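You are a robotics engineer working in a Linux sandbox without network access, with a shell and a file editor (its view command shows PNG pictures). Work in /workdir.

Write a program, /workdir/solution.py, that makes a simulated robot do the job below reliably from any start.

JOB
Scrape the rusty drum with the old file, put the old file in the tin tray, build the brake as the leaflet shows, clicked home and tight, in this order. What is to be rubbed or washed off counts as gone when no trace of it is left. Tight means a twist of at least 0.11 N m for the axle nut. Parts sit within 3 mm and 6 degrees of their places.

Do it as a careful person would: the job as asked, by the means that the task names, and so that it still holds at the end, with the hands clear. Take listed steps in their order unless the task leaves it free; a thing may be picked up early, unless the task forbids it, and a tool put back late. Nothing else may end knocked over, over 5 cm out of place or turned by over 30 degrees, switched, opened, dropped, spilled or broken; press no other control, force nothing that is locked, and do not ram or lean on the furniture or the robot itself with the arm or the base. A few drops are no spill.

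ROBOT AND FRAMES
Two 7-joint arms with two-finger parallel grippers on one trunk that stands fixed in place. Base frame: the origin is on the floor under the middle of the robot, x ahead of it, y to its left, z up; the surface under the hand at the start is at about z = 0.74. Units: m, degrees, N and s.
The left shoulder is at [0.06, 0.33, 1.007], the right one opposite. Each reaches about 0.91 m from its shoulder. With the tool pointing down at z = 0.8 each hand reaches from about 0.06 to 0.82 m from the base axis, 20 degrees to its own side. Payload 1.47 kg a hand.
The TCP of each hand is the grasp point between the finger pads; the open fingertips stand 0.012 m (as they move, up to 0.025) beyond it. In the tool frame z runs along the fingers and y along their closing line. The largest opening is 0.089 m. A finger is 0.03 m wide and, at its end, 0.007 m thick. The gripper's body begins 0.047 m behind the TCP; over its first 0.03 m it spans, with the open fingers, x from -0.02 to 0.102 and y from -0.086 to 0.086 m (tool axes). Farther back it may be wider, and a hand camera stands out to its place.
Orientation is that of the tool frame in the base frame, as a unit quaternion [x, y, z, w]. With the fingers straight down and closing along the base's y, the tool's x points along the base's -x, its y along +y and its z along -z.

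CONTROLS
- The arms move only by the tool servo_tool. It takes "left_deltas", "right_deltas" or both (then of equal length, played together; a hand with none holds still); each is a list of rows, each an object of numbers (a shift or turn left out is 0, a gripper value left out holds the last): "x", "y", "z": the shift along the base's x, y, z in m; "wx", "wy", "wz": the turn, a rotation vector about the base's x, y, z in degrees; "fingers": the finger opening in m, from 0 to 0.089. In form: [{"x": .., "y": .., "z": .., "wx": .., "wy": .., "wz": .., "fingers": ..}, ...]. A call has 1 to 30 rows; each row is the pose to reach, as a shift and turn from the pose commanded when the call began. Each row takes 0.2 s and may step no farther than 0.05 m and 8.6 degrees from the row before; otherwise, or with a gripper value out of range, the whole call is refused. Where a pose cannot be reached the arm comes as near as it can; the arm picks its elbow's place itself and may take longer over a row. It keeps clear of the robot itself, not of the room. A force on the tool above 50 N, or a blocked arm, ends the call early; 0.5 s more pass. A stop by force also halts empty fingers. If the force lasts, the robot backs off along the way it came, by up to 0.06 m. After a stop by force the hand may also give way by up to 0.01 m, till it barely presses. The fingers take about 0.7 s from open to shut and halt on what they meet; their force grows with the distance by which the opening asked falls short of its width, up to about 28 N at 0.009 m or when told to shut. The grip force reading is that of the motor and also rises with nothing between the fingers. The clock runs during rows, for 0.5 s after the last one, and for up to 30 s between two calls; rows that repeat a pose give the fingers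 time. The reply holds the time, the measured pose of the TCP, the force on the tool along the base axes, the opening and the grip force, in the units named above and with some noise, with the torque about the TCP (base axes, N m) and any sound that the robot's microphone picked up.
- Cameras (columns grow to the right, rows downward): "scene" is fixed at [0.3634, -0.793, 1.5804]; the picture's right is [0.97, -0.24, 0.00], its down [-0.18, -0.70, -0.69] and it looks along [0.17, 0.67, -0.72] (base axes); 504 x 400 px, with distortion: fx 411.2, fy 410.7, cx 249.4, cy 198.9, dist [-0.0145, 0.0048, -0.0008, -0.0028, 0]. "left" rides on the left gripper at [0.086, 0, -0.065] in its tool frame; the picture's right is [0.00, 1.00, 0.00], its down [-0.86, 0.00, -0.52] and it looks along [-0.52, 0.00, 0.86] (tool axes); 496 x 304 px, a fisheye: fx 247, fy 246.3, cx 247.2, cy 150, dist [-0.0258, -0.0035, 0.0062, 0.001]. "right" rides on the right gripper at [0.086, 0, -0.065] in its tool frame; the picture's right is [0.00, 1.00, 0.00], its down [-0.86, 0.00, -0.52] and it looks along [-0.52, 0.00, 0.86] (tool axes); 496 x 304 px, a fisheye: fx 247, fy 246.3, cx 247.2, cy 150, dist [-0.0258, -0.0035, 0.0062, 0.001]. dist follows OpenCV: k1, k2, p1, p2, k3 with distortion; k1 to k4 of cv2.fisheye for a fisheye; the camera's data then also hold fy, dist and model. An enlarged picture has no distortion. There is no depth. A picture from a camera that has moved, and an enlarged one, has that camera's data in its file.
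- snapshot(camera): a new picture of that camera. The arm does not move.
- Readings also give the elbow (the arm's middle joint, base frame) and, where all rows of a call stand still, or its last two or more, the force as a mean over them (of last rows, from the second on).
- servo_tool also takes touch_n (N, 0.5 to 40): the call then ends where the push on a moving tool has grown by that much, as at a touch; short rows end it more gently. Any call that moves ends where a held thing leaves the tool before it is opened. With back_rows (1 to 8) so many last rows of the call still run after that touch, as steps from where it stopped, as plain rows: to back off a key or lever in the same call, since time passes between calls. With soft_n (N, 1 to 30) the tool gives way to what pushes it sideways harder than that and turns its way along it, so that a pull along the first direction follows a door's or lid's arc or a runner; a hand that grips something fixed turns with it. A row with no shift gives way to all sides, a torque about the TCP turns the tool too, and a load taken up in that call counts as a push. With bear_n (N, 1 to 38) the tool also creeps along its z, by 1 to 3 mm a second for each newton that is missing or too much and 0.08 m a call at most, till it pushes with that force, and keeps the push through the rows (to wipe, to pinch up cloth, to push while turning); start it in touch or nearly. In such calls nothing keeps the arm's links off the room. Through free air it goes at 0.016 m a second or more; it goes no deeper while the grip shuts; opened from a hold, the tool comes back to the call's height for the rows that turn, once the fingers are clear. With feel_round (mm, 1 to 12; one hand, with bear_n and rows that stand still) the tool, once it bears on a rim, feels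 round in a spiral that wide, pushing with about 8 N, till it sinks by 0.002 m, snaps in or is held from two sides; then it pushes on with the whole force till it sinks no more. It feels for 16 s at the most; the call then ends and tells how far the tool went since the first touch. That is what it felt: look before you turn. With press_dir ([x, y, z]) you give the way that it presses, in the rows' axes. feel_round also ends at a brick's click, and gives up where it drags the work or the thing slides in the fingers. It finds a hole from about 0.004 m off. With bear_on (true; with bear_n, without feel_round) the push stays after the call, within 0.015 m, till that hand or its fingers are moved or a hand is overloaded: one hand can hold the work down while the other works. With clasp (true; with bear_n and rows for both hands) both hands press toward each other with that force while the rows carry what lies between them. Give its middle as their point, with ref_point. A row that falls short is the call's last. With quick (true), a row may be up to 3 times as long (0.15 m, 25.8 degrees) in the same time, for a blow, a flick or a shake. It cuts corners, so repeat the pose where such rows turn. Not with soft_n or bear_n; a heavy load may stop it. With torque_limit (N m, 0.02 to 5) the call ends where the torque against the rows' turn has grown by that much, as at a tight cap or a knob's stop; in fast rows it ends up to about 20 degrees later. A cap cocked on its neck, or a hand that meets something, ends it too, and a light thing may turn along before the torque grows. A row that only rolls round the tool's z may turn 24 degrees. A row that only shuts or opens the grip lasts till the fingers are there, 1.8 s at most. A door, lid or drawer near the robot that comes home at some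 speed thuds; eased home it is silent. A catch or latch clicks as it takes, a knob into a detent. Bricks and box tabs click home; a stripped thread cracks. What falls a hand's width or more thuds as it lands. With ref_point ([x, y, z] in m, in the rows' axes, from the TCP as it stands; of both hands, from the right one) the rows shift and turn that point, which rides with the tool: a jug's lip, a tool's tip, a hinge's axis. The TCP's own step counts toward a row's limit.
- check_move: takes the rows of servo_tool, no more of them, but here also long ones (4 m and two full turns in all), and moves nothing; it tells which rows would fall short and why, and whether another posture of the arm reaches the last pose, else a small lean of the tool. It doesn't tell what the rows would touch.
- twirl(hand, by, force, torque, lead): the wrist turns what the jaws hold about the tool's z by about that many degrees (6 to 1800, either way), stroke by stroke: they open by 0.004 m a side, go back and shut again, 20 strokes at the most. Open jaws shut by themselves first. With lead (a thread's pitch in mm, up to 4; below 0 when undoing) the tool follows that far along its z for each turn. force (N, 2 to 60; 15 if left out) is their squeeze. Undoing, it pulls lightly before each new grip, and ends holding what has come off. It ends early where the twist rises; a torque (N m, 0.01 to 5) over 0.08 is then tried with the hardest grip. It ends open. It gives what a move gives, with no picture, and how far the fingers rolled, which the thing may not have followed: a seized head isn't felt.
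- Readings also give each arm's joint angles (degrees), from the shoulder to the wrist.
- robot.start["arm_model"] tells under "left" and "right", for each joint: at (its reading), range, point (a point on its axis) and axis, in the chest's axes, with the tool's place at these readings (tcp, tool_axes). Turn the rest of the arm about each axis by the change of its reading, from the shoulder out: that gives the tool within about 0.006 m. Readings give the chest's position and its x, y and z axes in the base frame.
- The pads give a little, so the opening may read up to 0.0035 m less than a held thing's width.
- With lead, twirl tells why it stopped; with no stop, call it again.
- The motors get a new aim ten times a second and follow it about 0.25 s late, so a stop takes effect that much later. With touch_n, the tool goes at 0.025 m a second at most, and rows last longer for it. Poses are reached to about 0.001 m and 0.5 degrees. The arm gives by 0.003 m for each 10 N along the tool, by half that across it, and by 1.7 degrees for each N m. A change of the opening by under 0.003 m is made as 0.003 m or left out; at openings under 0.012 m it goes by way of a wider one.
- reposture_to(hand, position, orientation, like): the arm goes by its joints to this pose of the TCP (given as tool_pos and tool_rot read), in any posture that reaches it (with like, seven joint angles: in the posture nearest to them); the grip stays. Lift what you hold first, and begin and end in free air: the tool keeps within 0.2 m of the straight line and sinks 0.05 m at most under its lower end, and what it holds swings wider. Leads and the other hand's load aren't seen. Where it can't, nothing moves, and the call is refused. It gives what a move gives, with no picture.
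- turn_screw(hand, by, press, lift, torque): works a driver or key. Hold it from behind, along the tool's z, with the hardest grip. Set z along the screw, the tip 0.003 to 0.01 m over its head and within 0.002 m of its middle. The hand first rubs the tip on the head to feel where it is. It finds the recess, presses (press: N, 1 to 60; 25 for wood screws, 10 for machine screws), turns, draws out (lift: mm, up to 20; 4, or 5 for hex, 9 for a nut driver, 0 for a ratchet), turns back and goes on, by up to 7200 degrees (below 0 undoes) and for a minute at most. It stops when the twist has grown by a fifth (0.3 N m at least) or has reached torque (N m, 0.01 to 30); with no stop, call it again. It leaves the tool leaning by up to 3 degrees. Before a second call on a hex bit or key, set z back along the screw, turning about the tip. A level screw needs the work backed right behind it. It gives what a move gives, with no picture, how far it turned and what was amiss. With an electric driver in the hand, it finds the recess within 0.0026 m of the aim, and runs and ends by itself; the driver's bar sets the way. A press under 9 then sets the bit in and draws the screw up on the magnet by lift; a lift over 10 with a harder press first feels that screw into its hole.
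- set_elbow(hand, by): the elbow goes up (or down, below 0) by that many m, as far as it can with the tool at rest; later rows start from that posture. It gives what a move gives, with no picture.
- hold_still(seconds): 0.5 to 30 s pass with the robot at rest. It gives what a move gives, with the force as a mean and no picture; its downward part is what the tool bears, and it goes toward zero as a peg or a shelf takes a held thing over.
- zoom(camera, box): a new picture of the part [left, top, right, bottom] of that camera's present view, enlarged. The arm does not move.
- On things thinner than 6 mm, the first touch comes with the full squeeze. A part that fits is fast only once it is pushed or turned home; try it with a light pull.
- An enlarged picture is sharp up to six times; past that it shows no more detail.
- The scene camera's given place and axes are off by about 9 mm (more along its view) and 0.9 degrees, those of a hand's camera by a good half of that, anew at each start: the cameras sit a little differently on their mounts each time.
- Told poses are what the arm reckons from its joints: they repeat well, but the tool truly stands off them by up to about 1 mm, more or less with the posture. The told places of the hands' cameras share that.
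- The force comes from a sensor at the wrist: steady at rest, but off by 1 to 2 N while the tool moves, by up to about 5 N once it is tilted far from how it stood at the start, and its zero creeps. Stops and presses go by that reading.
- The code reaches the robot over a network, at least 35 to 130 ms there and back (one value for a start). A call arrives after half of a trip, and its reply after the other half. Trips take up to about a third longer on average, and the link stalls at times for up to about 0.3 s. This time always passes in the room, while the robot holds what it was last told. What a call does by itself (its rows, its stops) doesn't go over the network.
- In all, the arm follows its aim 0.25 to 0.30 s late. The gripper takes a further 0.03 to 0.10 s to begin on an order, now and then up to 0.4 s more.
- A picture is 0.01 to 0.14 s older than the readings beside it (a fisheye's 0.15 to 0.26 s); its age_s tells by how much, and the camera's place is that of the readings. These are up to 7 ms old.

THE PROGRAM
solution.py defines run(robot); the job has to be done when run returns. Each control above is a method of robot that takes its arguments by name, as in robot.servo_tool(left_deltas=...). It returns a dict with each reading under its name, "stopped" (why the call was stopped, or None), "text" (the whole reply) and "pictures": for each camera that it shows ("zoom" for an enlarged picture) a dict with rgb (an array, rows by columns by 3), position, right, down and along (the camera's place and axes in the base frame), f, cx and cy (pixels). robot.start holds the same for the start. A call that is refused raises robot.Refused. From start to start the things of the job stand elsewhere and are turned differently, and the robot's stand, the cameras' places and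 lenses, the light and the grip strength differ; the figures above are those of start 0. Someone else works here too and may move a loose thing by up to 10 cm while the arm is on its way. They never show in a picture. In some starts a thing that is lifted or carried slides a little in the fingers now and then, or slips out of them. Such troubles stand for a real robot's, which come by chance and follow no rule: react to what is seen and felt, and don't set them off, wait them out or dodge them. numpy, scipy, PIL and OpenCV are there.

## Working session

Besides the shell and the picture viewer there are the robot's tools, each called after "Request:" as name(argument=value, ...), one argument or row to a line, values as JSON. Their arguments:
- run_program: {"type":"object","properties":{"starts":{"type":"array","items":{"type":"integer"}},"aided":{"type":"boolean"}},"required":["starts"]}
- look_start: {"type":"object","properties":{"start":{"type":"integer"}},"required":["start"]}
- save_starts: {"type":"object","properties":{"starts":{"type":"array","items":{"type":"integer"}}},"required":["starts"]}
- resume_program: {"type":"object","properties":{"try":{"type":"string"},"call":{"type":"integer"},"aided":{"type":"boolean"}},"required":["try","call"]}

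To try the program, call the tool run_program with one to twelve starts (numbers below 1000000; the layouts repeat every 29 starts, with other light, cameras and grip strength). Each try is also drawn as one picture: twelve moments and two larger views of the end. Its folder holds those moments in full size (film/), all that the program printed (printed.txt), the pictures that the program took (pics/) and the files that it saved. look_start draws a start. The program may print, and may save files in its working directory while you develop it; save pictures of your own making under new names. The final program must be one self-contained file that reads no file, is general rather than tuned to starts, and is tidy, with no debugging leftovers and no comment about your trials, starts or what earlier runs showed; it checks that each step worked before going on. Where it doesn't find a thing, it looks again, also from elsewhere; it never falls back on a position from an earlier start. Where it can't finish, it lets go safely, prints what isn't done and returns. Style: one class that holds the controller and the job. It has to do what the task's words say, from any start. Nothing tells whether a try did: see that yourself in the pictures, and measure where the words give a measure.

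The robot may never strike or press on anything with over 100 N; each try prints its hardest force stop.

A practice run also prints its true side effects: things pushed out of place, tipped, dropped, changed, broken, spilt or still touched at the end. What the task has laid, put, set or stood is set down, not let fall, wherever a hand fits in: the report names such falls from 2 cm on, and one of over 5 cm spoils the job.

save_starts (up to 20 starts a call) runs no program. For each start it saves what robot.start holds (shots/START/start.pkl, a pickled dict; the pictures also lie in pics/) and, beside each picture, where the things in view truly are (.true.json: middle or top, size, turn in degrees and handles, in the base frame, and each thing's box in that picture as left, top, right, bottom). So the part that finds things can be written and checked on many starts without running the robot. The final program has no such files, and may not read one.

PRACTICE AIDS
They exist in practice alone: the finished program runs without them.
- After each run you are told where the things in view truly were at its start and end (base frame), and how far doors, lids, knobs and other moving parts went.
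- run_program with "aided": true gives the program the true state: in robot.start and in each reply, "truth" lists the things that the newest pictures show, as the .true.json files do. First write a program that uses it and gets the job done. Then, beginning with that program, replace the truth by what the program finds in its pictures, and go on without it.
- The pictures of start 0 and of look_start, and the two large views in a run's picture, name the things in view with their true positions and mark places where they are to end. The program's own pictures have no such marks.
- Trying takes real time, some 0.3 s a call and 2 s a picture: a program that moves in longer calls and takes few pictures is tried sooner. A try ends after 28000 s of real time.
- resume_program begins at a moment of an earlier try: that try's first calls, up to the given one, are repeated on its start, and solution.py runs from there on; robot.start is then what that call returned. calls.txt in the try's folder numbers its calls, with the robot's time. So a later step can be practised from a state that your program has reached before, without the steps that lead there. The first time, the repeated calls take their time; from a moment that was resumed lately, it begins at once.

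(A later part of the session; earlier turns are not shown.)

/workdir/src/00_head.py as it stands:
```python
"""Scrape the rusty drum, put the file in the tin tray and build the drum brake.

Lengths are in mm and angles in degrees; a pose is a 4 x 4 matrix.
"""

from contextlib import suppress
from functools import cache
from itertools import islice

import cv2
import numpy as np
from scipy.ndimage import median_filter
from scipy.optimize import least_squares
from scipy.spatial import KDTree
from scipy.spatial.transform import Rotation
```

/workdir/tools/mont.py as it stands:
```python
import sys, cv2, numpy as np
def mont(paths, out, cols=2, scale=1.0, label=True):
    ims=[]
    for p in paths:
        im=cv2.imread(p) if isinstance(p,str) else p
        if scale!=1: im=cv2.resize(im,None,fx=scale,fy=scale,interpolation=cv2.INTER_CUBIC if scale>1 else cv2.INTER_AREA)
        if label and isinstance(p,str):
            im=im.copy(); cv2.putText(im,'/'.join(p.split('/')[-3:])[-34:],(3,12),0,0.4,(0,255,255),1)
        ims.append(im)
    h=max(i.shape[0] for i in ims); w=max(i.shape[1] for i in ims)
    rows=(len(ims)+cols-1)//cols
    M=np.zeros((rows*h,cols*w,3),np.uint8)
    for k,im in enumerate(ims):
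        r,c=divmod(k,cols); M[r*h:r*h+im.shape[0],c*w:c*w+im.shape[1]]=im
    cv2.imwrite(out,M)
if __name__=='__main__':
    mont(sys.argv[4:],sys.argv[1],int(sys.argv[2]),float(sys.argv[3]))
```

View /workdir/view/a.png

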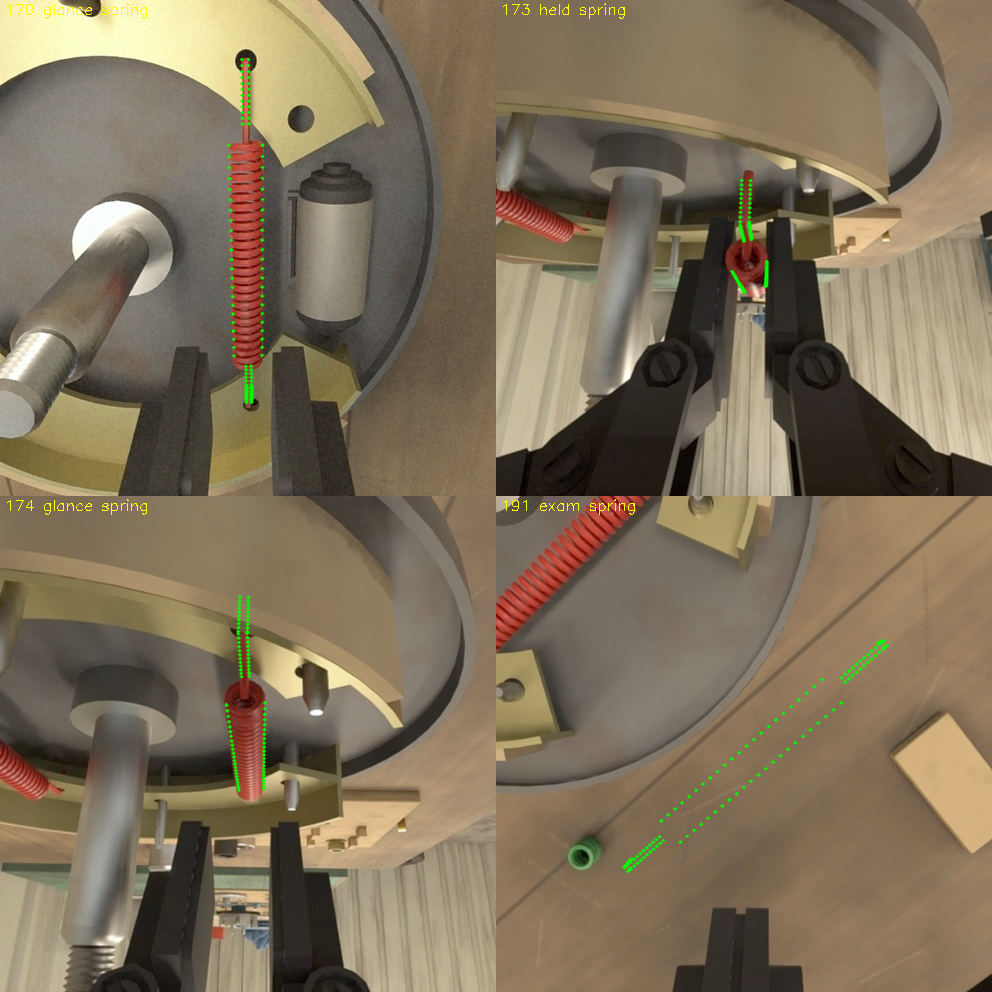

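```bash
cd /workdir && cat src/55_survey.py; sed -n '/^def pinches/,/^def easiest_pair/p' src/40_hand.py | head -120
```

```text
    # ------------------------------------------------------------ finding things

    def all(self, kind):
        return [thing for thing in self.things if thing["kind"] == kind]

    def forget(self, thing):
        self.things = [other for other in self.things if other is not thing]

    def missing(self):
        return [kind for kind, (count, _) in STOCK.items() for _ in range(count - len(self.all(kind)))]

    def on_bench(self, x, y, height=0):
        """Pose at this place on the table, in the axes of the plate."""
        return self.plate @ shift(x, y, height - 60)

    def find_plate(self):
        """Finds the backing plate, and by it how the cameras truly sit and how the two arms agree."""
        shape, starts = self.shapes["plate"], [pinhole(self.lens[hand], self.tool(hand)) for hand in self.arm]
        places = grid(spaced(-200, 200, 4), spaced(-250, 250, 4), (-20, 0, 20))
        self.plate = search(shape, [shift(600, 0, self.table + 60)], places, starts, 6, 1)[0]
        self.things = [dict(kind="plate", pose=self.plate, fixed=True)]
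        sheet = locate(self.shapes["leaflet"], self.on_bench(270, -30), starts, (100, 190), 18)[0]
        self.things.append(dict(kind="leaflet", pose=sheet))
        seen = {}
        for hand in self.arm:
            for count in (4, 6):
                views = self.views(self.plate[:3, 3] + 20 * Z, 115, count, hand=hand)
                self.mount[hand], seen[hand], borne = hand_eye(shape, self.plate, views, MOUNT)
                if borne > 0.7:
                    break
            else:
                raise Trouble("the backing plate was not found")
        self.bias["right"] = (seen["left"] - seen["right"])[:3, 3]
        self.aim["right"] = self.tool("right")
        self.plate = frame(Z, seen["left"][:3, 0] + seen["right"][:3, 0], seen["left"][:3, 3])
        self.table = sheet[2, 3] = self.plate[2, 3] - 60
        self.things[0]["pose"] = self.plate
        self.things.append(dict(kind="block", pose=self.on_bench(-196, -59), fixed=True))

    def spot(self, kind, pose, views, spans, swing):
        """The pose and support of a big thing near this pose; the drum's turn is told by its studs."""
        if not views:
            return pose, 0
        pose, borne = locate(self.shapes[kind], pose, views, spans, swing)
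        if kind != "drum":
            return pose, borne
        turned = [pose @ turn(yaw * Z) for yaw in np.arange(-45, 45, 1.5)]
        pose = search(self.shapes["studs"], turned, np.zeros((1, 3)), views, 1.5, 1)[0]
        pose, shares = fit(self.shapes[kind], pose, views, STANDING)
        return pose, shares.mean()

    def find_big(self, views):
        """Finds the board, the leaflet, the drum and the tray, near their last places if they have any."""
        spot = self.on_bench(50, -320)
        for kind, poses, spans, swing in (("board", [self.on_bench(-20, 385)], (12, 12), 2),
                                          ("leaflet", [self.on_bench(270, -30)], (100, 190), 18),
                                          ("drum", [spot @ OPEN_UP, spot], (190, 210), 0),
                                          ("tray", [self.on_bench(-160, -320) @ turn(90 * Z)], (130, 170), 45)):
            known = self.all(kind)
            if any(thing.get("fixed") for thing in known):
                continue
            for places, span, spin in ([thing["pose"] for thing in known], (16, 16), min(swing, 3)), (poses, spans, swing):
                pose, borne = max((self.spot(kind, pose, self.facing(views, dict(kind=kind, pose=pose), 0.3)[:6], span, spin)
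                                   for pose in places), key=lambda found: found[1], default=(None, 0))
                if borne > 0.52 or kind == "board" and places:
                    self.things = [thing for thing in self.things if thing["kind"] != kind]
                    self.things.append(dict(kind=kind, pose=pose, fixed=kind == "board"))
                    break
        self.board = self.all("board")[0]["pose"]

    def facing(self, views, thing, share):
        """Those views that show at least this share of a thing, nearest first."""
        skin = self.shapes[thing["kind"]]["skin"]
        points = apply(thing["pose"], skin[::len(skin) // 60 + 1])
        return sorted((view for view in views if in_sight(view, points).mean() > share),
                      key=lambda view: norm(view["pose"][:3, 3] - points.mean(0)))

    def examine(self, thing, span=8, least=0.62):
        """Looks closely at a thing that is thought to lie at about its pose; tells whether it is there."""
        centre, radius = self.ball(thing)
        views = self.screened(self.views(centre, max(42, radius + 14)), thing)
        if len(views) < 2:
            return False
        pose, borne = recognise(thing["kind"], self.shapes[thing["kind"]], centre, views, span, thing["pose"])
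        skin = apply(pose, self.shapes[thing["kind"]]["skin"])
        if borne < least or skin[:, 2].min() < self.ground(skin).min() - 2.5 \
                or len(self.facing(views, dict(thing, pose=pose), 0.25)) < 2:
            return False
        thing["pose"] = pose
        return True

    def examine_big(self, kind, radius, swing):
        """Makes sure of where the drum or the tray stands."""
        (thing,) = self.all(kind)
        views = self.screened(self.views(self.ball(thing)[0], radius, 2, 30, "right"), thing)
        pose, borne = self.spot(kind, thing["pose"], views, (30, 30), swing)
        if borne < 0.45:
            raise Surprise("the " + kind + " is not where it was")
        thing["pose"] = pose
        return thing

    def adopt(self, thing, *limits):
        """Adds a thing to the known ones if it is truly there, and is none of them."""
        if self.examine(thing, *limits) and all(norm(self.ball(thing)[0] - self.ball(other)[0]) > 5 for other in self.things):
            self.things.append(thing)
        return self.things[-1] is thing

    def find_parts(self, views, skipped):
        """Guesses from colours where the missing things lie, and makes sure of each from close by."""
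        axes = [np.arange(low, high, CELL) for low, high in BENCH.T]
        spots, size = apply(self.plate, grid(*axes, [0])), tuple(map(len, axes))
        on_plate, points = norm((spots - self.plate[:3, 3])[:, :2]) < 97, self.obstacles(*self.all("board"), *self.all("block"))
        deck, fields = self.plate[2, 3] + 48 * any(drum.get("fixed") for drum in self.all("drum")), {}
        spots[:, 2] = np.where(on_plate, deck, self.ground(spots)) + 5
        for where, level in ((~on_plate, 0), (on_plate, deck + 2)):
            for look, values in colour_map(spots[where], views, points[points[:, 2] > level]).items():
                fields.setdefault(look, np.zeros(size, np.float32)).ravel()[where] = values

        def cells(thing):
            return (apply(inv(self.plate) @ thing["pose"], self.shapes[thing["kind"]]["skin"])[:, :2] - BENCH[0])[:, ::-1] / CELL

        free = np.ones(size, np.float32)
        for thing in skipped:
            cv2.fillConvexPoly(free, cv2.convexHull(cells(thing).astype(np.int32)), 0)
        for kind in self.missing():
            shape, untried = self.shapes[kind], free.copy()
            for _ in range(4):
                score, cell, pose = best_footprint(kind, shape, fields[STOCK[kind][1]] * untried)
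                if score < 0.25:
                    break
                thing = dict(kind=kind, pose=placed(pose, spots[cell]) @ shift(-shape["middle"]))
                thing["pose"] = lifted(thing["pose"], spots[cell, 2] - 5 - self.span(thing)[0])
                untried *= 1 - stamp(cells(thing), size, 2)
                if self.adopt(thing, max(8, shape["radius"] / 5)):
                    free *= 1 - stamp(cells(thing), size, 2)
                    break

    def survey(self):
        """Looks over the bench, forgets what is no longer in its place and finds what is missing."""
        for aside in ((0, 0), (-40, -90), (40, 90)):
            views = [view for tile in TILES for view in self.views(self.on_bench(*np.add(tile, aside))[:3, 3], 250, 2, 30)]
            self.find_big(views)
            for thing in [thing for thing in self.things if thing["kind"] in STOCK and not thing.get("fixed")
                          and not any(thing is load for load in self.load.values())]:
                near = self.facing(self.screened(views, thing), thing, 0.7)[:3]
                pose, shares = fit(self.shapes[thing["kind"]], thing["pose"], near, (0.5, 0.5, 0.5, 1, 1, 1))
                if near and shares.mean() < 0.55:
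                    self.forget(thing)
            unlikely = self.all("tray") + [drum for drum in self.all("drum") if not drum.get("fixed")]
            self.find_parts(views, self.all("leaflet") + unlikely * (not any(aside)))
            for kind, pose in self.perches:
                if kind in self.missing():
                    self.adopt(dict(kind=kind, pose=pose), 13, 0.62 - 0.07 * (aside[0] > 0))
            if not self.missing() and self.all("drum") and self.all("tray"):
                return
        raise Trouble("not found: " + ", ".join(self.missing() + [kind for kind in ("drum", "tray") if not self.all(kind)]))

def pinches(kind):
    """Where a part can be pinched: frame (y along the closing line), width, pad contact (x, z) and its worth."""
    down = downward(0)

    def upright(low, high):
        return grid([0], spaced(low, high, 0.7))

    if kind == "shoe":
        rim = [(turn(a * Z) @ shift(85.4, 0, 23.5) @ downward(side), 7.3,
                grid(1.49 * np.sign(side) * (spaced(-61, 61, 1.3) - a), spaced(-6, 6, 1)))
               for a in (-56, -52, -45, -30, -15, 0, 15, 30, 45, 52, 56) for side in (90, -90)]
        return rim + [(turn(a * Z) @ frame(X, side, (68, 0, 15)), 3.6, grid(spaced(-40, 40, 2), spaced(-11, 11, 1)))
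                      for a in (-20, 0, 20) for side in (Y, -Y)]
    if kind == "spring":
        return [(turn(a * Y) @ shift(0, y, 0) @ downward(90), 9.6, grid(spaced(-35, 35, 2) - y, (-1, 0, 1)))
                for a in np.arange(0, 360, 7.5) for y in (0, -20, 20, -30, 30) + (-10, 10) * int(a == 0)]
    if kind == "file":
        return [(turn(roll * X) @ shift(x, 0, 0) @ downward(side), width,
                 grid(spaced(*ends, 2) - x, (-1.5, 0, 1.5)) * [np.cos(np.radians(side)), 1])
                for places, rolls, width, ends in (((12, 27, 42, 60), [0], 20, (-5, 125)),
                                                   ((-67, -90), (0, 45, 90, 135), 24, (-118, -51)))
                for x, roll, side in grid(places, rolls, (0, 180))]
    if kind == "cylinder":
        return [(down, 54, grid(spaced(-2.5, 2.5, 1), spaced(-2.5, 2.5, 1)))]
    width, contact = dict(bearing=(40, upright(-5, 5)), spacer=(24, upright(-20, 20)), coil=(13.3, upright(-6.5, 6.5)),
                          retainer=(16, upright(-4, 4)), cap=(51.5, upright(-14, 18)),
                          nut=(19, grid(spaced(-5, 5, 1), spaced(-6, 3.4, 0.7))))[kind]
    return [(down, width, contact)] + [(down, 25.4, upright(3.6, 6))] * (kind == "nut")


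def make_grasps(kind, shape):
    """Tool poses in the part's axes that hold it well, with their costs, and its width in the fingers."""
    tools, costs, widths = [], [], []
    reach, slack = dict(spacer=20, cap=18).get(kind, 6), dict(shoe=5).get(kind, 1.6)
    for base, width, contact in pinches(kind):
        tip = fingertip(width)
        contact = np.c_[contact[:, 0], 0 * contact[:, 0], contact[:, 1]]
        pitches = np.arange(-180, 180, 10) if kind in ("cylinder", "nut", "cap") else \
            np.arange(-50, 51, 10) if kind in LONG else np.arange(-90, 91, 10)
        offsets = (0, -5, 5, -10, 10) if kind not in LONG else (0,)
        depths = spaced(-reach / 2, reach + 4, reach / 4)
        if kind == "spring":
            pitches, depths = (0, -8, 8, -16, 16, -24, 24, -36, 36, -50, 50), (1.6, 2.8, 3.8, 8, 16)
        for pitch, aside, depth in grid(pitches, offsets, depths):
            if kind == "spring":
                depth = (depth - 15 * np.sin(np.radians(abs(pitch)))) / np.cos(np.radians(pitch))
            tool = turn(pitch * Y) @ shift(aside, 0, depth - tip)
            x, _, z = apply(inv(tool), contact).T
            under = (np.abs(x) < 14.3) & (z < tip - 0.7) & (z > tip - 40)
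            share = under.mean() * max(1, np.ptp(contact[:, 0]) / 30)
            if share < (0.2 if kind == "spring" else 0.33) or depth > reach + 4:
                continue
            part = apply(inv(base @ tool), shape["skin"])
            if min(box_distance(hand_boxes(width + spare), part - deeper * Z, 1)
                   for spare, deeper in ((slack, 0), (9, 1.5))) < 0.1:
                continue
            tools.append(base @ tool)
            widths.append(width)
            off_centre = norm(base[:2, 3] - shape["skin"][:, :2].mean(0))
            costs.append(-np.log(min(share, 1)) + (aside / 14) ** 2 + 1 / (2 + tip - z[under].mean())
                         + (off_centre / 45) ** 2)
    tools, widths = np.array(tools), np.array(widths)
    final = dict(nut=(tools[:, 2, 2] < -0.9999) & (norm(tools[:, :2, 3]) < 0.1) & (widths == widths.min()),
                 spring=np.abs(tools[:, 2, 1]) < 0.01).get(kind, widths > 0)
    return dict(tool=tools, cost=np.array(costs), spins=symmetries(kind), final=final,
                width=widths.max(), least=widths.min())


def opened(width, spare=9):
    """An opening that leaves a part of this width free."""
    return min(max(width + spare, 13), WIDE)


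def file_grip(slant=0):
    """The tool's pose on the file's handle, butt in the palm, with the file swung this much toward the camera."""
    return turn(90 * X) @ shift(-77, 0, 0) @ downward(0, 90 - slant)


def stud_grip(out, way, side):
    """The tool's pose, pointing this way, on the drum's stud that lies toward out; side is the camera's, along z."""
    tool = drawn_back(frame(way, side * Z, STUD * out), fingertip(9) - 10)
    return lifted(tool, 48.5 - apply(tool, corners_of(hand_boxes(9)[:1]))[:, 2].min())


def roll_over():
    """The drum's pose at each degree as it is tipped over toward x, from open side up to studs up.

    Early on it is drawn back as well, so that it stays within reach of both arms.
    """
    rim, poses = np.array([(60, 0, 73), (92, 0, 46), (95, 0, 43), (97.5, 0, 10), (97.5, 0, 5), (95, 0, 0)]), [OPEN_UP]
    for _ in range(180):
        points = apply(poses[-1], rim)
        poses.append(turn(Y, points[apply(turn(Y / 2), points)[:, 2].argmin()]) @ poses[-1])
    return np.array([shift(-np.interp(tilt, (6, 38), (0, 75)) * X) @ pose for tilt, pose in enumerate(poses)])


def strokes(inner, outer, count):
    """Angles and radii of a zigzag over a sector of the drum's floor; it lingers by the hub and by the wall."""
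    way = []
    for i in range(count):
        radius = np.interp((i, i + 1), (count / 7, count - count / 7), (inner, outer))
        half = (180 / len(SECTORS) + np.degrees(7 / radius)) * (-1) ** i * [1, -1]
        way.append(np.linspace(*zip(half, radius), int(np.ptp(half) / 7.6) + 2)[1:])
    return np.vstack([[(side, inner) for side in spaced(0, 180 / len(SECTORS) + np.degrees(7 / inner), 7)], *way])


FILE_END, SECTORS = 125 * X, np.arange(6) * 60 + 30
OPEN_UP = shift(73 * Z) @ turn(180 * X)
OTHER = dict(left="right", right="left")
HEADROOM, MARGIN, LEVELS = 58, 26, np.array([0, 100, 140, 180, 215, 250, 290, 340, 390, 440])
THREAD, TIGHT = 1.5, 0.2

# ---------------------------------------------------------------- the job

# What lies about: how many of each, and the colour by which it is told from the bench.
STOCK = dict(file=(1, "odd"), shoe=(2, "odd"), spring=(2, "red"), bearing=(2, "odd"), cap=(1, "grey"),
             cylinder=(1, "odd"), spacer=(1, "dark"), coil=(2, "green"), nut=(1, "odd"), retainer=(2, "odd"))

# The leaflet's steps: the part, its pose on the backing plate and the height from which it is brought down.
STEPS = [("cylinder", shift(66, 0, 16.3), 10),
```

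```bash
cd /workdir && grep -n 'rests\|retainer' src/20_shapes.py src/30_vision.py src/00_head.py src/10_geom.py | cut -c1-220; sed -n '/^def recognise/,/^def [a-z]/p;/^def locate/,/^def [a-z]/p' src/30_vision.py; cat tools/harness.py | head -90 | cut -c1-260
```

```text
src/20_shapes.py:149:        retainer=finished(lathe([(2.5, -3), (3.5, -4), (8, -4), (8, 4), (3.5, 4), (2.5, 3)], 1.2)),
def recognise(kind, shape, centre, views, span=8, like=None):
    """The pose and support of a thing whose middle is within span of the centre, and whose turn is like this."""
    poses, steps = attitudes(kind)
    if like is not None and kind in ("shoe", "file"):
        along = int(kind == "shoe")
        poses = [pose for pose in poses if angle(pose[:3, along], like[:3, along]) < (17 if along else 9)]
    slack = np.clip(shape["radius"] / 11, 1.3, 4)
    reach = spaced(-span, span, 1.3 * slack)
    poses = [found for side in (-1, 0, 1) for found in search(
        shape, [placed(pose, centre) @ shift(-shape["middle"]) for pose in poses if round(0.7 * pose[2, 2]) == side],
        grid(reach, reach, reach[1:-1]), views, slack, 3 - abs(side))]
    return sharpen(shape, poses, steps, views, slack)


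def locate(shape, pose, views, spans, swing):
def locate(shape, pose, views, spans, swing):
    """The pose and support of a big thing that stands level, within these spans (x, y) and swing of this pose."""
    slack = np.clip(max(spans) / 15, 2, 6)
    yaws, places = np.unique(spaced(-swing, swing, 0.6 * slack)), grid(*(spaced(-s, s, slack) for s in spans), [0])
    return sharpen(shape, search(shape, [pose @ turn(yaw * Z) for yaw in yaws], places, views, slack, 3),
                   np.array([0, 0, 0.7 * slack * bool(swing)]), views, slack)


def tints(view):


# ================= DEV HARNESS (not part of the final program) =================
import pickle, traceback, time
np.set_printoptions(precision=1, suppress=True, linewidth=190)
ARM0 = {'left': {'at': [86.88, -32.02, -47.3, 107.95, -23.08, 94.51, -137.68], 'range': [[-175.0, 175.0], [-116.0, 118.0], [-175.0, 175.0], [-3.0, 181.0], [-175.0, 175.0], [-95.0, 178.0], [-175.0, 175.0]], 'point': [[0.06, 0.33, 0.0], [0.06, 0.33, 0.0], [0.051
LOG = []; TRUTH = {}; LINES = []; _print = print
def print(*a, **k):
    s = ' '.join(map(str, a)); LINES.append(s)
    if 'SIMMED' in globals(): s.startswith(' .') or _print(s)
    else: open('detail.txt', 'a').write(s + '\n')


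class Proxy:
    def __init__(s, robot):
        s.r = robot; s.Refused = robot.Refused; s.start = dict(robot.start); s.n = 0; s.truth = robot.start.get('truth')
        s.start.setdefault('arm_model', ARM0)
        if 'left' not in s.start.get('pictures', {}):
            lens = dict(f=247.0, fy=246.3, cx=247.2, cy=150.0, rgb=np.zeros((304, 496, 3), np.uint8), dist=[-0.0258, -0.0035, 0.0062, 0.001], model='fisheye')
            s.start['pictures'] = dict(left=lens, right=lens)
        if 'left_tool_pos' not in s.start:
            s.start.update({k: v for k, v in robot.hold_still(seconds=0.5).items() if k != 'pictures'})

    def __getattr__(s, name):
        def call(**kw):
            s.n += 1
            try: r = getattr(s.r, name)(**kw)
            except s.Refused as e:
                print('   #%d REFUSED %s: %s' % (s.n, name, e), flush=True); raise
            s.truth = r.get('truth') or s.truth
            for t in r.get('truth') or []: TRUTH[t['name'], tuple(t.get('centre', t.get('top')))] = t
            if name not in ('zoom', 'snapshot', 'check_move'):
                t = [l[:150].split('; the commanded')[0] for l in r['text'].split('\n') if l and not l.startswith(('left_', 'right_', 'chest', 'time', 'left joints', 'right joints', 'truth'))]
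                t = [l for l in t if 'changed by as much as was asked' not in l and not l.startswith('stops so far') and 'mean' not in l[:40]]
                if t: print('   #%d %s:' % (s.n, name[:5]), ' | '.join(t) if name != 'twirl' else ' | '.join(l for l in r['text'].split('\n') if l and not l.startswith(('left_', 'right_', 'chest', 'time'))), flush=True)
                hs = [h for h in ('left', 'right') if h + '_deltas' in kw or kw.get('hand') == h]
                if hs: print(' .#%d t%.0f %s' % (s.n, r['time'], name[:5]), *[x for h in hs for x in (h[0], 1000 * np.array(r[h + '_tool_pos']), 'F', np.array(r[h + '_contact_force']), 'M', (100 * np.array(r[h + '_wrist_torque'])).round().astype(int), 'w%.1f g
            return r
        return call


def keep(j, view, tag, **more):
    LOG.append(dict(view={k: view[k] for k in ('pose', 'f', 'c', 'hand', 'tool', 'fingers')}, jpg=cv2.imencode('.jpg', view['rgb'], [cv2.IMWRITE_JPEG_QUALITY, 96])[1], tag=tag, n=j.robot.n, tools={h: j.tool(h) for h in j.arm}, widths={h: j.width(h) for h in j.


def say(j, h, tag, goal=None):
    t = j.tool(h)
    print('#%d t%.0f %s %s' % (j.robot.n, j.state['time'], tag, h), *([t[:3, 3]] if goal is None else ('off', (t - goal)[:3, 3], twist(goal, t))), 'F', j.force(h), 'w %.1f' % j.width(h), flush=True)


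def tap(name, after):
    old = getattr(BrakeJob, name)
    def new(j, *a, **k):
        first = len(LOG); r = old(j, *a, **k); after(j, r, first, *a, **k); return r
    setattr(BrakeJob, name, new)


def mark(first, kind, pose, tag):
    for e in LOG[first:]: e['over'] = [(kind, pose)]; e['tag'] = tag + ' ' + kind


def _glance(j, r, first, hand, th, *a, **k):
    mark(first, th['kind'], r[0], 'held' if th is j.load[hand] else 'glance'); R = j.tool(hand)[:3, :3] if th is j.load[hand] else np.eye(3)
    print('   [%d] %s' % (first, LOG[-1]['tag']), (apply(r[0], j.shapes[th['kind']]['middle']) - j.ball(th)[0]) @ R, twist(th['pose'], r[0]) @ R, 'q', r[1] and round(r[1], 2), flush=True)


def _examine(j, r, first, th, *a, **k):
    mark(first, th['kind'], th['pose'], 'exam')
    if not r or VERBOSE: print('   [%d] examine' % first, th['kind'], r, j.ball(th)[0], 'tilt %.0f' % angle(th['pose'][:3, 2], Z), flush=True)


VERBOSE = False; DEEP = False; CHECK = {}; WATCH = []
tap('picture', lambda j, r, first, *a, **k: keep(j, r, 'view')); tap('glance', _glance); tap('examine', _examine)
tap('survey', lambda j, r, first: print('#%d t%.0f surveyed' % (j.robot.n, j.state['time']), flush=True))
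tap('pick', lambda j, r, first, h, th, i, tool: say(j, h, 'picked %s lean %.0f' % (th['kind'], angle(tool[:3, 2], -Z))))
tap('slide', lambda j, r, first, th: print('   slid', th['kind'], j.ball(th)[0]))
tap('set_down', lambda j, r, first, h, *a, **k: say(j, h, 'set down'))
tap('examine_big', lambda j, r, first, kind, *a: (mark(first, kind, r['pose'], 'big'), print('   [%d]' % first, kind, apply(inv(j.plate), r['pose'][:3, 3]), 'yaw %.1f' % heading(r['pose'][:3, 0]))))
tap('grab', lambda j, r, first, h, *a: say(j, h, 'grabbed', j.aim[h]))
tap('scrape_sector', lambda j, r, first, d, az, n: print('#%d t%.0f scraped' % (j.robot.n, j.state['time']), az, apply(j.load['right']['held'], FILE_END), j.width('right')))
tap('hand_over', lambda j, r, first, h, *a: say(j, OTHER[h], 'taken over'))
tap('press', lambda j, r, first, h, f, *a, **k: WATCH and say(j, h, '  press %g %s' % (f, k or ''), WATCH[0] @ inv(j.load[h]['held']) if j.load[h] else placed(j.tool(h), WATCH[0][:3, 3])))
tap('follow', lambda j, r, first, paths, *a, **k: DEEP and WATCH and [say(j, h, '     follow', WATCH[0] @ inv(j.load[h]['held'])) for h in paths if j.load[h]])
tap('unload', lambda j, r, first, h, f: WATCH and j.load[h] and say(j, h, '  unloaded', WATCH[0] @ inv(j.load[h]['held']) if j.load[h] else None))
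tap('move', lambda j, r, first, h, *a, **k: WATCH and 'touch_n' in k and j.load[h] and say(j, h, '  touch', WATCH[0] @ inv(j.load[h]['held'])))
tap('carry', lambda j, r, first, d, goal, *a, **k: print('   carried', (d['pose'] - j.plate)[:3, 3], 'lag', *[(j.tool(h) - j.aim[h])[:3, 3] for h in j.arm], 'F', *[j.force(h) for h in j.arm], 'w %.1f %.1f' % tuple(j.width(h) for h in j.arm)))
tap('swing', lambda j, r, first, h, pose, q: np.abs(j.joints(h) - q).max() > 8 and print('   posture off', j.joints(h) - q))
_attempt = BrakeJob.attempt
def attempt_(j, step, *a):
    checkpoint(j, '%d%s' % (len(CHECK), a[0] if a and isinstance(a[0], str) else step.__name__)); return _attempt(j, step, *a)
```

```bash
cd /workdir && sed -n '/^def symmetries/,/^def [a-z]/p;/^def attitudes/,/^def [a-z]/p' src/*.py; sed -n '/^def settle/,/^def [a-z]/p;/^def support/,/^def [a-z]/p' src/30_vision.py; sed -n '91,130p' tools/harness.py | cut -c1-240; cat tools/state.py | cut -c1-220; cat src/00_head.py
```

```text
def attitudes(kind):
    """A coarse set of the ways in which a thing can lie, and how far apart they are in slope, roll and yaw."""
    if kind in ("cylinder", "spring", "shoe", "file"):
        yaws, steps, slopes, rolls = dict(
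            cylinder=(180, (25, 36, 18), (0, 25, -25), range(0, 360, 36)),
            spring=(180, (8, 60, 6), (0, 8, -8), (0, 90, 180, 270)),
            shoe=(360, (8, 14, 8), (0, 8, -8), (0, 14, -14, 90, -90)),
            file=(360, (45, 4, 4), (0, 45, 90, 135), (0, 4, -4)))[kind]
        angles = grid(np.arange(0, yaws, steps[2]), slopes, rolls)
    else:
        steps, tilts = (20, 20, 50), range(0, 181 if kind in ("cap", "nut") else 91, 18)
        angles = [(yaw, 0, tilt) for tilt in tilts
                  for yaw in np.linspace(0, 360, 1 + int(19 * np.sin(np.radians(tilt))), endpoint=False)]
    return [turn(yaw * Z) @ turn(slope * X) @ turn(roll * Y) @ turn(spin * Z) for yaw, slope, roll in angles
            for spin in ((0, 30) if kind == "nut" else (0,))], np.array(steps)


def sharpen(shape, poses, steps, views, slack):
def symmetries(kind):
    """The turns that leave a part looking the same."""
    step = dict(nut=60, cylinder=180, spring=180, shoe=360, file=360).get(kind, 15)
    flips = (0,) if kind in ("nut", "cap", "cylinder", "spring") else (0, 180)
    return np.array([turn(flip * X, 15 * Z * (kind == "shoe")) @ turn(spin * Z)
                     for flip in flips for spin in range(0, 360, step)])


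def pinches(kind):
def settle(model, guess, spread, reaches):
    """Least-squares fit of numbers to picture edges.

    model(numbers) gives (view, edges) pairs; spread tells how far from zero each number may be.
    """
    numbers, spread = np.array(guess, float), np.array(spread, float)
    for reach in reaches:
        pairs = model(numbers)
        scale = [view["f"] / norm(edges[:, :3].mean(0) - view["pose"][:3, 3]) for view, edges in pairs]
        spans = [max(1.5, reach * s) for s in scale]
        found = [nearest_edges(view, edges, span) for (view, edges), span in zip(pairs, spans)]

        def misses(pairs):
            return np.concatenate([((project(view, edges[:, :3]) - pixels) * normal).sum(1)
                                   for (view, edges), (pixels, normal, _) in zip(pairs, found)])

        miss = misses(pairs)
        slopes = np.stack([(misses(model(numbers + 1e-3 * e)) - miss) / 1e-3 for e in np.eye(len(numbers))], 1)
        trust = np.concatenate([weight for _, _, weight in found])
        width = 0.35 * np.repeat(spans, [len(edges) for _, edges in pairs])
        step = np.zeros(len(numbers))
        for _ in range(5):
            weighted = slopes.T * (trust / (1 + ((miss + slopes @ step) / width) ** 2) ** 2 / width ** 2 / 8)
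            step = -np.linalg.solve(weighted @ slopes + np.diag(spread ** -2),
                                    weighted @ miss + numbers / spread ** 2)
        numbers += step
    return numbers


def in_sight(view, points):
def support(view, edges):
    """For each edge sample, from 0 to 1, how well the view bears it out."""
    near = max(0.8, 0.3 * view["f"] / norm(edges[:, :3].mean(0) - view["pose"][:3, 3]))
    pixels, _, weight = nearest_edges(view, edges, 2 * near)
    return weight * np.exp(-0.5 * (norm(pixels - project(view, edges[:, :3])) / near) ** 2)


def fit(shape, pose, views, spread=FREE, play=0.6, reaches=((1.6, 1.0), (0.6, 0.35, 0.2))):
BrakeJob.attempt = attempt_
_seat = BrakeJob.seat
def seat_(j, h, goal, *a):
    WATCH[:] = [goal]
    try: return _seat(j, h, goal, *a)
    finally: WATCH.clear()
BrakeJob.seat = seat_
_poke = BrakeJob.poke
def poke_(j, th, point):
    WATCH[:] = [shift(point + fingertip(0) * Z)]
    try: r = _poke(j, th, point); print('   poked', th['kind'], r); return r
    finally: WATCH.clear()
BrakeJob.poke = poke_
FIELDS = ('things', 'plate', 'board', 'table', 'mount', 'bias', 'load', 'rusty')


def checkpoint(j, name):
    CHECK[name] = (j.robot.n, pickle.dumps({k: getattr(j, k) for k in FIELDS})); print('== CHECKPOINT', name, 'call', j.robot.n, 't%.0f' % j.state['time'], flush=True)


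def run(robot):
    j = BrakeJob(Proxy(robot))
    if 'RESUME' in globals():
        j.robot.n = RESUME[1]; vars(j).update(pickle.loads(bytes.fromhex(RESUME[2]))); j.aim = {h: j.tool(h) for h in j.arm}
    try: main(j)
    except Exception: print(''.join(l for l in traceback.format_exc().splitlines(True) if '~~' not in l and '^^' not in l)[-900:])
    finally:
        if 'SIMMED' not in globals():
            _print('\n'.join(l[:110] for l in LINES if l.startswith(('Looking', 'MODE', 'There', 'Not', 'Done', 'Stopped')))[-500:]); _print([l for l in LINES if 'CHECKP' in l][-1:], LINES[-1].strip()[-90:])
        pickle.dump(dict(log=LOG, things=j.things, mount=j.mount, plate=j.plate, check=CHECK, truth=list(TRUTH.values())), open('log.pkl', 'wb'))


def which(j):
    s = j.robot.start
    return {-1509829: 0, -1239422: 1, -1938821: 2, -1707225: 3, -1598267: 4, -2243191: 5, -1050430: 6, -1207398: 7, -1290254: 8, -788536: 9, -2004119: 10, -1128596: 11, -921331: 12, -1971270: 13, -1965335: 14, -2227204: 15, -2036321: 16, -1
"exec: job(run_start, checkpoint) gives a BrakeJob in the kinematic stand-in, in the state of that checkpoint"
import sys,re
src=open('/workdir/tools/sim.py').read()
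exec(src[:src.index('import os; os.chdir')].replace('N=int(sys.argv[1]) if len(sys.argv)>1 else 0','N=0'))
def job(run,cp=None):
    d=pickle.load(open(f'/workdir/runs/{run}/log.pkl','rb')); n=int(run.split('start')[1])
    j=BrakeJob(Proxy(Sim(n%29 if n%29<20 else 0)))
    vars(j).update(pickle.loads(d['check'][cp or list(d['check'])[-1]][1]))
    if cp is None: j.things=d['things']
    return j
"""Scrape the rusty drum, put the file in the tin tray and build the drum brake.

Lengths are in mm and angles in degrees; a pose is a 4 x 4 matrix.
"""

from contextlib import suppress
from functools import cache
from itertools import islice

import cv2
import numpy as np
from scipy.ndimage import median_filter
from scipy.optimize import least_squares
from scipy.spatial import KDTree
from scipy.spatial.transform import Rotation
```

```bash
cd /workdir && for s in 6 3 5; do echo "== $s"; grep -v '^ \.\|posture off\|unloaded\|carried\|scraped' runs/043_start$s/detail.txt | sed '/CHECKPOINT 9coil/q' | grep -B7 -A4 'Looking again' | cut -c1-125 | head -$([ $s = 6 ] && echo 30 || echo 62); done; sed -n 1,40p tools/dev.py | cut -c1-200
```

```text
== 6
   [132] held shoe [-0.3 -0.2  0.2] [-0.  -0.2  0. ] q 0.69
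#676 t1246   touch left off [-0.1 -0.  -0.5] [-0.  -0.1 -0.1] F [ 0.9  0.4 -0.4] w 7.1
#677 t1248   press 6 {'upright': np.False_} left off [ 0.2 -0.1 -0.6] [-0.  -0.1 -0.1] F [ 1.6 -0.1  4.1] w 7.1
   [133] glance shoe [ 0.3 -0.2 -0.4] [ 0.   0.  -0.1] q 0.67
== CHECKPOINT 6shoe call 683 t1254
   [134] glance shoe [-0.   0.2 -0. ] [0. 0. 0.] q 0.67
   #695 servo: stopped in row 2 (left hand): the held thing left the tool
Looking again: a thing slipped out of the fingers
#744 t1334 surveyed
   [149] glance shoe [ 0.5  0.3 -0.1] [-0.   0.  -0.1] q 0.67
   #755 servo: stopped in row 2 (left hand): the held thing left the tool
Looking again: a thing slipped out of the fingers
#804 t1417 surveyed
   [164] glance shoe [-0.  -0.3 -0.1] [-0.  0. -0.] q 0.62
#815 t1434 picked shoe lean 0 left [666.9 224.5 814.4] F [ 1.3  0.9 -0.7] w 7.1
   [165] held shoe [-0.3  0.1  0.1] [ 0.  -0.1  0.1] q 0.57
--
#936 t1628   press 10 {'feel_round': 2} left off [1.5 0.2 0.3] [ 0.1 -0.3 -0.1] F [0.7 1.  1.6] w 9.9
#937 t1630   press 14  left off [1.5 0.2 0.2] [ 0.3 -0.5 -0. ] F [-2.4  3.2 14.9] w 9.9
   [174] glance spring [0.7 0.  0.1] [-0.  -0.   0.5] q 0.62
#953 t1649   press 8  left off [ 0.  -0.  -0.9] [0. 0. 0.] F [-0.8  1.6  7.9] w 0.0
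#954 t1652   press 20  left off [ 0.  -0.  -0.9] [0. 0. 0.] F [-4.7  4.3 22.4] w 0.0
#955 t1654   press 30  left off [-0.1  0.1 -1. ] [0. 0. 0.] F [-7.2  7.5 32.5] w 0.0
   poked spring False
Looking again: the spring is not home
#1012 t1722 surveyed
   #1030 servo: heard: snap
   [191] examine spring False [393.5  38.7 819.4] tilt 0
Looking again: the spring is not where it was drawn
#1090 t1860 surveyed
== 3
#706 t1315   press 10 {'feel_round': 2} right off [-0.2  1.9 -0.9] [ 0.   1.  -0.9] F [ 0.3 -0.1  1. ] w 9.9
#707 t1317   press 14  right off [ 0.2  2.1 -1.1] [ 0.4  0.8 -0.9] F [-1.6 -1.6 14. ] w 9.9
   [123] glance spring [0.2 0.  0. ] [ 0.   0.2 -0.4] q 0.73
#723 t1336   press 8  right off [ 0.5  0.4 -0.2] [0. 0. 0.] F [-2.2 -1.4  9.1] w 0.0
#724 t1338   press 20  right off [-0.   0.2 -0.4] [0. 0. 0.] F [-4.1 -2.  21.9] w 0.0
#725 t1341   press 30  right off [-0.2  0.1 -0.4] [0. 0. 0.] F [-6.5 -3.6 33.1] w 0.0
   poked spring False
Looking again: the spring is not home
   [138] examine spring False [650.2 -62.5 810.7] tilt 0
#804 t1452 surveyed
   [144] glance spring [-1.5 -0.2 -0. ] [ 0. -0. -0.] q 0.8
   #827 servo: stopped in row 2 (right hand): the held thing left the tool
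Looking again: a thing slipped out of the fingers
#882 t1574 surveyed
   [161] examine spring False [734.4 -79.2 818.8] tilt 14
Looking again: the spring is not where it was drawn
#962 t1704 surveyed
   [179] glance spring [-0.1 -1.  -0. ] [-0.  0.  0.] q 0.83
#980 t1746 picked spring lean 29 right [657.4 -92.5 875.7] F [ 0.  -0.2 -0.7] w 9.9
   [180] held spring [ 0.2 -0.2  0. ] [ 0.2  1.  -0.5] q 0.88
#997 t1769 set down right [ 340.1 -479.8 1067.1] F [ 0.1 -0.1 -0.5] w 19.2
   [183] glance spring [-0.2  0.2  0.1] [-0.   0.   0.1] q 0.9
#1009 t1797 picked spring lean 0 left [371.1 215.6 795.8] F [-0.5  0.7 -0.8] w 9.9
   #1011 repos: heard: thud | stopped (left hand): the held thing left the tool
Looking again: a thing slipped out of the fingers
#1066 t1874 surveyed
   [200] glance spring [-0.   0.3 -0.1] [-0. -0. -0.] q 0.9
#1078 t1903 picked spring lean 1 left [441.9 113.5 796.9] F [-0.4  0.2 -0.5] w 9.9
   [201] held spring [-0.7  0.1  0.1] [-0.   1.   0.1] q 0.93
== 5
#633 t1230   touch left off [ 0.1 -0.3  2.8] [-0.  -0.  -0.1] F [1.9 0.6 0.6] w 6.7
#634 t1233   press 6 {'upright': np.False_} left off [-0.2  0.1  2.8] [-0.1 -0.1 -0.2] F [ 1.6 -0.1  3.9] w 6.7
   #635 servo: the left tool went since the first touch: [-0.001, 0.0012, -0.0005]
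#635 t1249   press 10 {'feel_round': 2} left off [-1.   1.4  2.4] [-1.6 -2.3  0. ] F [ 8.3 -9.4  3.4] w 6.7
   #636 servo: the left tool went since the first touch: [0.0014, -0.0017, -0.0002] | stopped in row 2 (left hand): it sank a
#636 t1254   press 10 {'feel_round': 3.5} left off [ 0.4 -0.3  2.3] [-0.8 -2.1  2.2] F [1.9 0.  1.4] w 6.7
#638 t1257   touch left off [ 1.  -0.2 40.6] [-0.8 -2.1  2.4] F [ 1.8  0.2 -1. ] w 6.7
Looking again: the shoe does not go in
   [105] held shoe [-0.4 -0.1 -0.4] [ 0.1 -2.1 -0.1] q 0.66
#659 t1287 set down left [ 339.9  479.7 1066.7] F [0.8 1.4 0.2] w 16.3
#705 t1352 surveyed
   [122] glance shoe [-0.2  0.4  0. ] [ 0.   0.  -0.3] q 0.64
import sys, glob, pickle, time, json
import numpy as np, cv2
from scipy.spatial.transform import Rotation
np.set_printoptions(precision=2,suppress=True,linewidth=170)
exec(compile(''.join(open(f).read() for f in sorted(glob.glob('/workdir/src/[0-8]*.py'))),'SRC','exec'))
sys.path.insert(0,'/workdir/tools')
from mont import mont
import geo
def asview(p):
    T=np.eye(4); T[:3,:3]=geo.axes(p); T[:3,3]=np.array(p['position'])*1e3
    return dict(rgb=p['rgb'],pose=T,f=p['f'],c=np.array([p['cx'],p['cy']]),tool=shift(0,0,9000),fingers=hand_boxes(89)[:8])
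def overlay(view,items,scale=1.5,gamma=0.75):
    a=cv2.resize(np.ascontiguousarray(view['rgb'][...,::-1]),None,fx=scale,fy=scale,interpolation=cv2.INTER_CUBIC); a=(255*(a/255.)**gamma).astype(np.uint8)
    for k,(shape,pose) in enumerate(items):
        e=showing(shape,pose,view)
        for u,v in (project(view,apply(pose,e[:,:3]))+0.5)*scale-0.5:
            cv2.circle(a,(int(u*16),int(v*16)),18,[(0,255,0),(255,0,255),(255,255,0)][k%3],-1,cv2.LINE_AA,4)
    return a
def load(run):
    d=pickle.load(open(glob.glob(f'/workdir/runs/{run}'+('' if '_' in str(run) else '_*')+'/log.pkl')[0],'rb'))
    for e in d['log']:
        if 'jpg' in e: e['view']['rgb']=cv2.imdecode(e['jpg'],1)
        if 'tool' not in e['view']: e['view'].update(tool=e['tools']['left'],fingers=hand_boxes(round(e['widths']['left']))[:8],hand='left')
    return d
def ray(v,px): return v['pose'][:3,3], unit(v['pose'][:3,:3]@np.r_[(np.array(px,float)-v['c'])/v['f'],1])
def tri(*obs):
    A=np.zeros((3,3)); b=np.zeros(3); rs=[ray(v,p) for v,p in obs]
    for o,d in rs: M=np.eye(3)-np.outer(d,d); A+=M; b+=M@o
    p=np.linalg.solve(A,b); return p,[round(float(norm(np.cross(p-o,d))),2) for o,d in rs]
def onz(v,px,z):
    o,d=ray(v,px); return o+d*(z-o[2])/d[2]
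def ortho(v,pose,half,res=0.1,z=0):
    "view resampled on the pose's z plane; picture right = pose y reversed, up = pose x"
    a=np.arange(-half,half,res); g=grid(-a,-a,[z]).reshape(len(a),len(a),3)
    return sample(v['rgb'],project(v,apply(pose,g))).astype(np.uint8)
def save(ims,cols,name='a',gamma=0.75):
    h=max(a.shape[0] for a in ims); w=max(a.shape[1] for a in ims); out=np.zeros((h*-(-len(ims)//cols),w*cols,3),np.uint8)
    for k,a in enumerate(ims): out[k//cols*h:k//cols*h+a.shape[0],k%cols*w:k%cols*w+a.shape[1]]=a
    cv2.imwrite(f'/workdir/view/{name}.png',(255*(out/255.)**gamma).astype(np.uint8)); print(out.shape)
DATA={6:'027_start6',9:'027_start9',**{s:'028_start%d'%s for s in (0,1,2,3,4,5,7,8,10)}}
```

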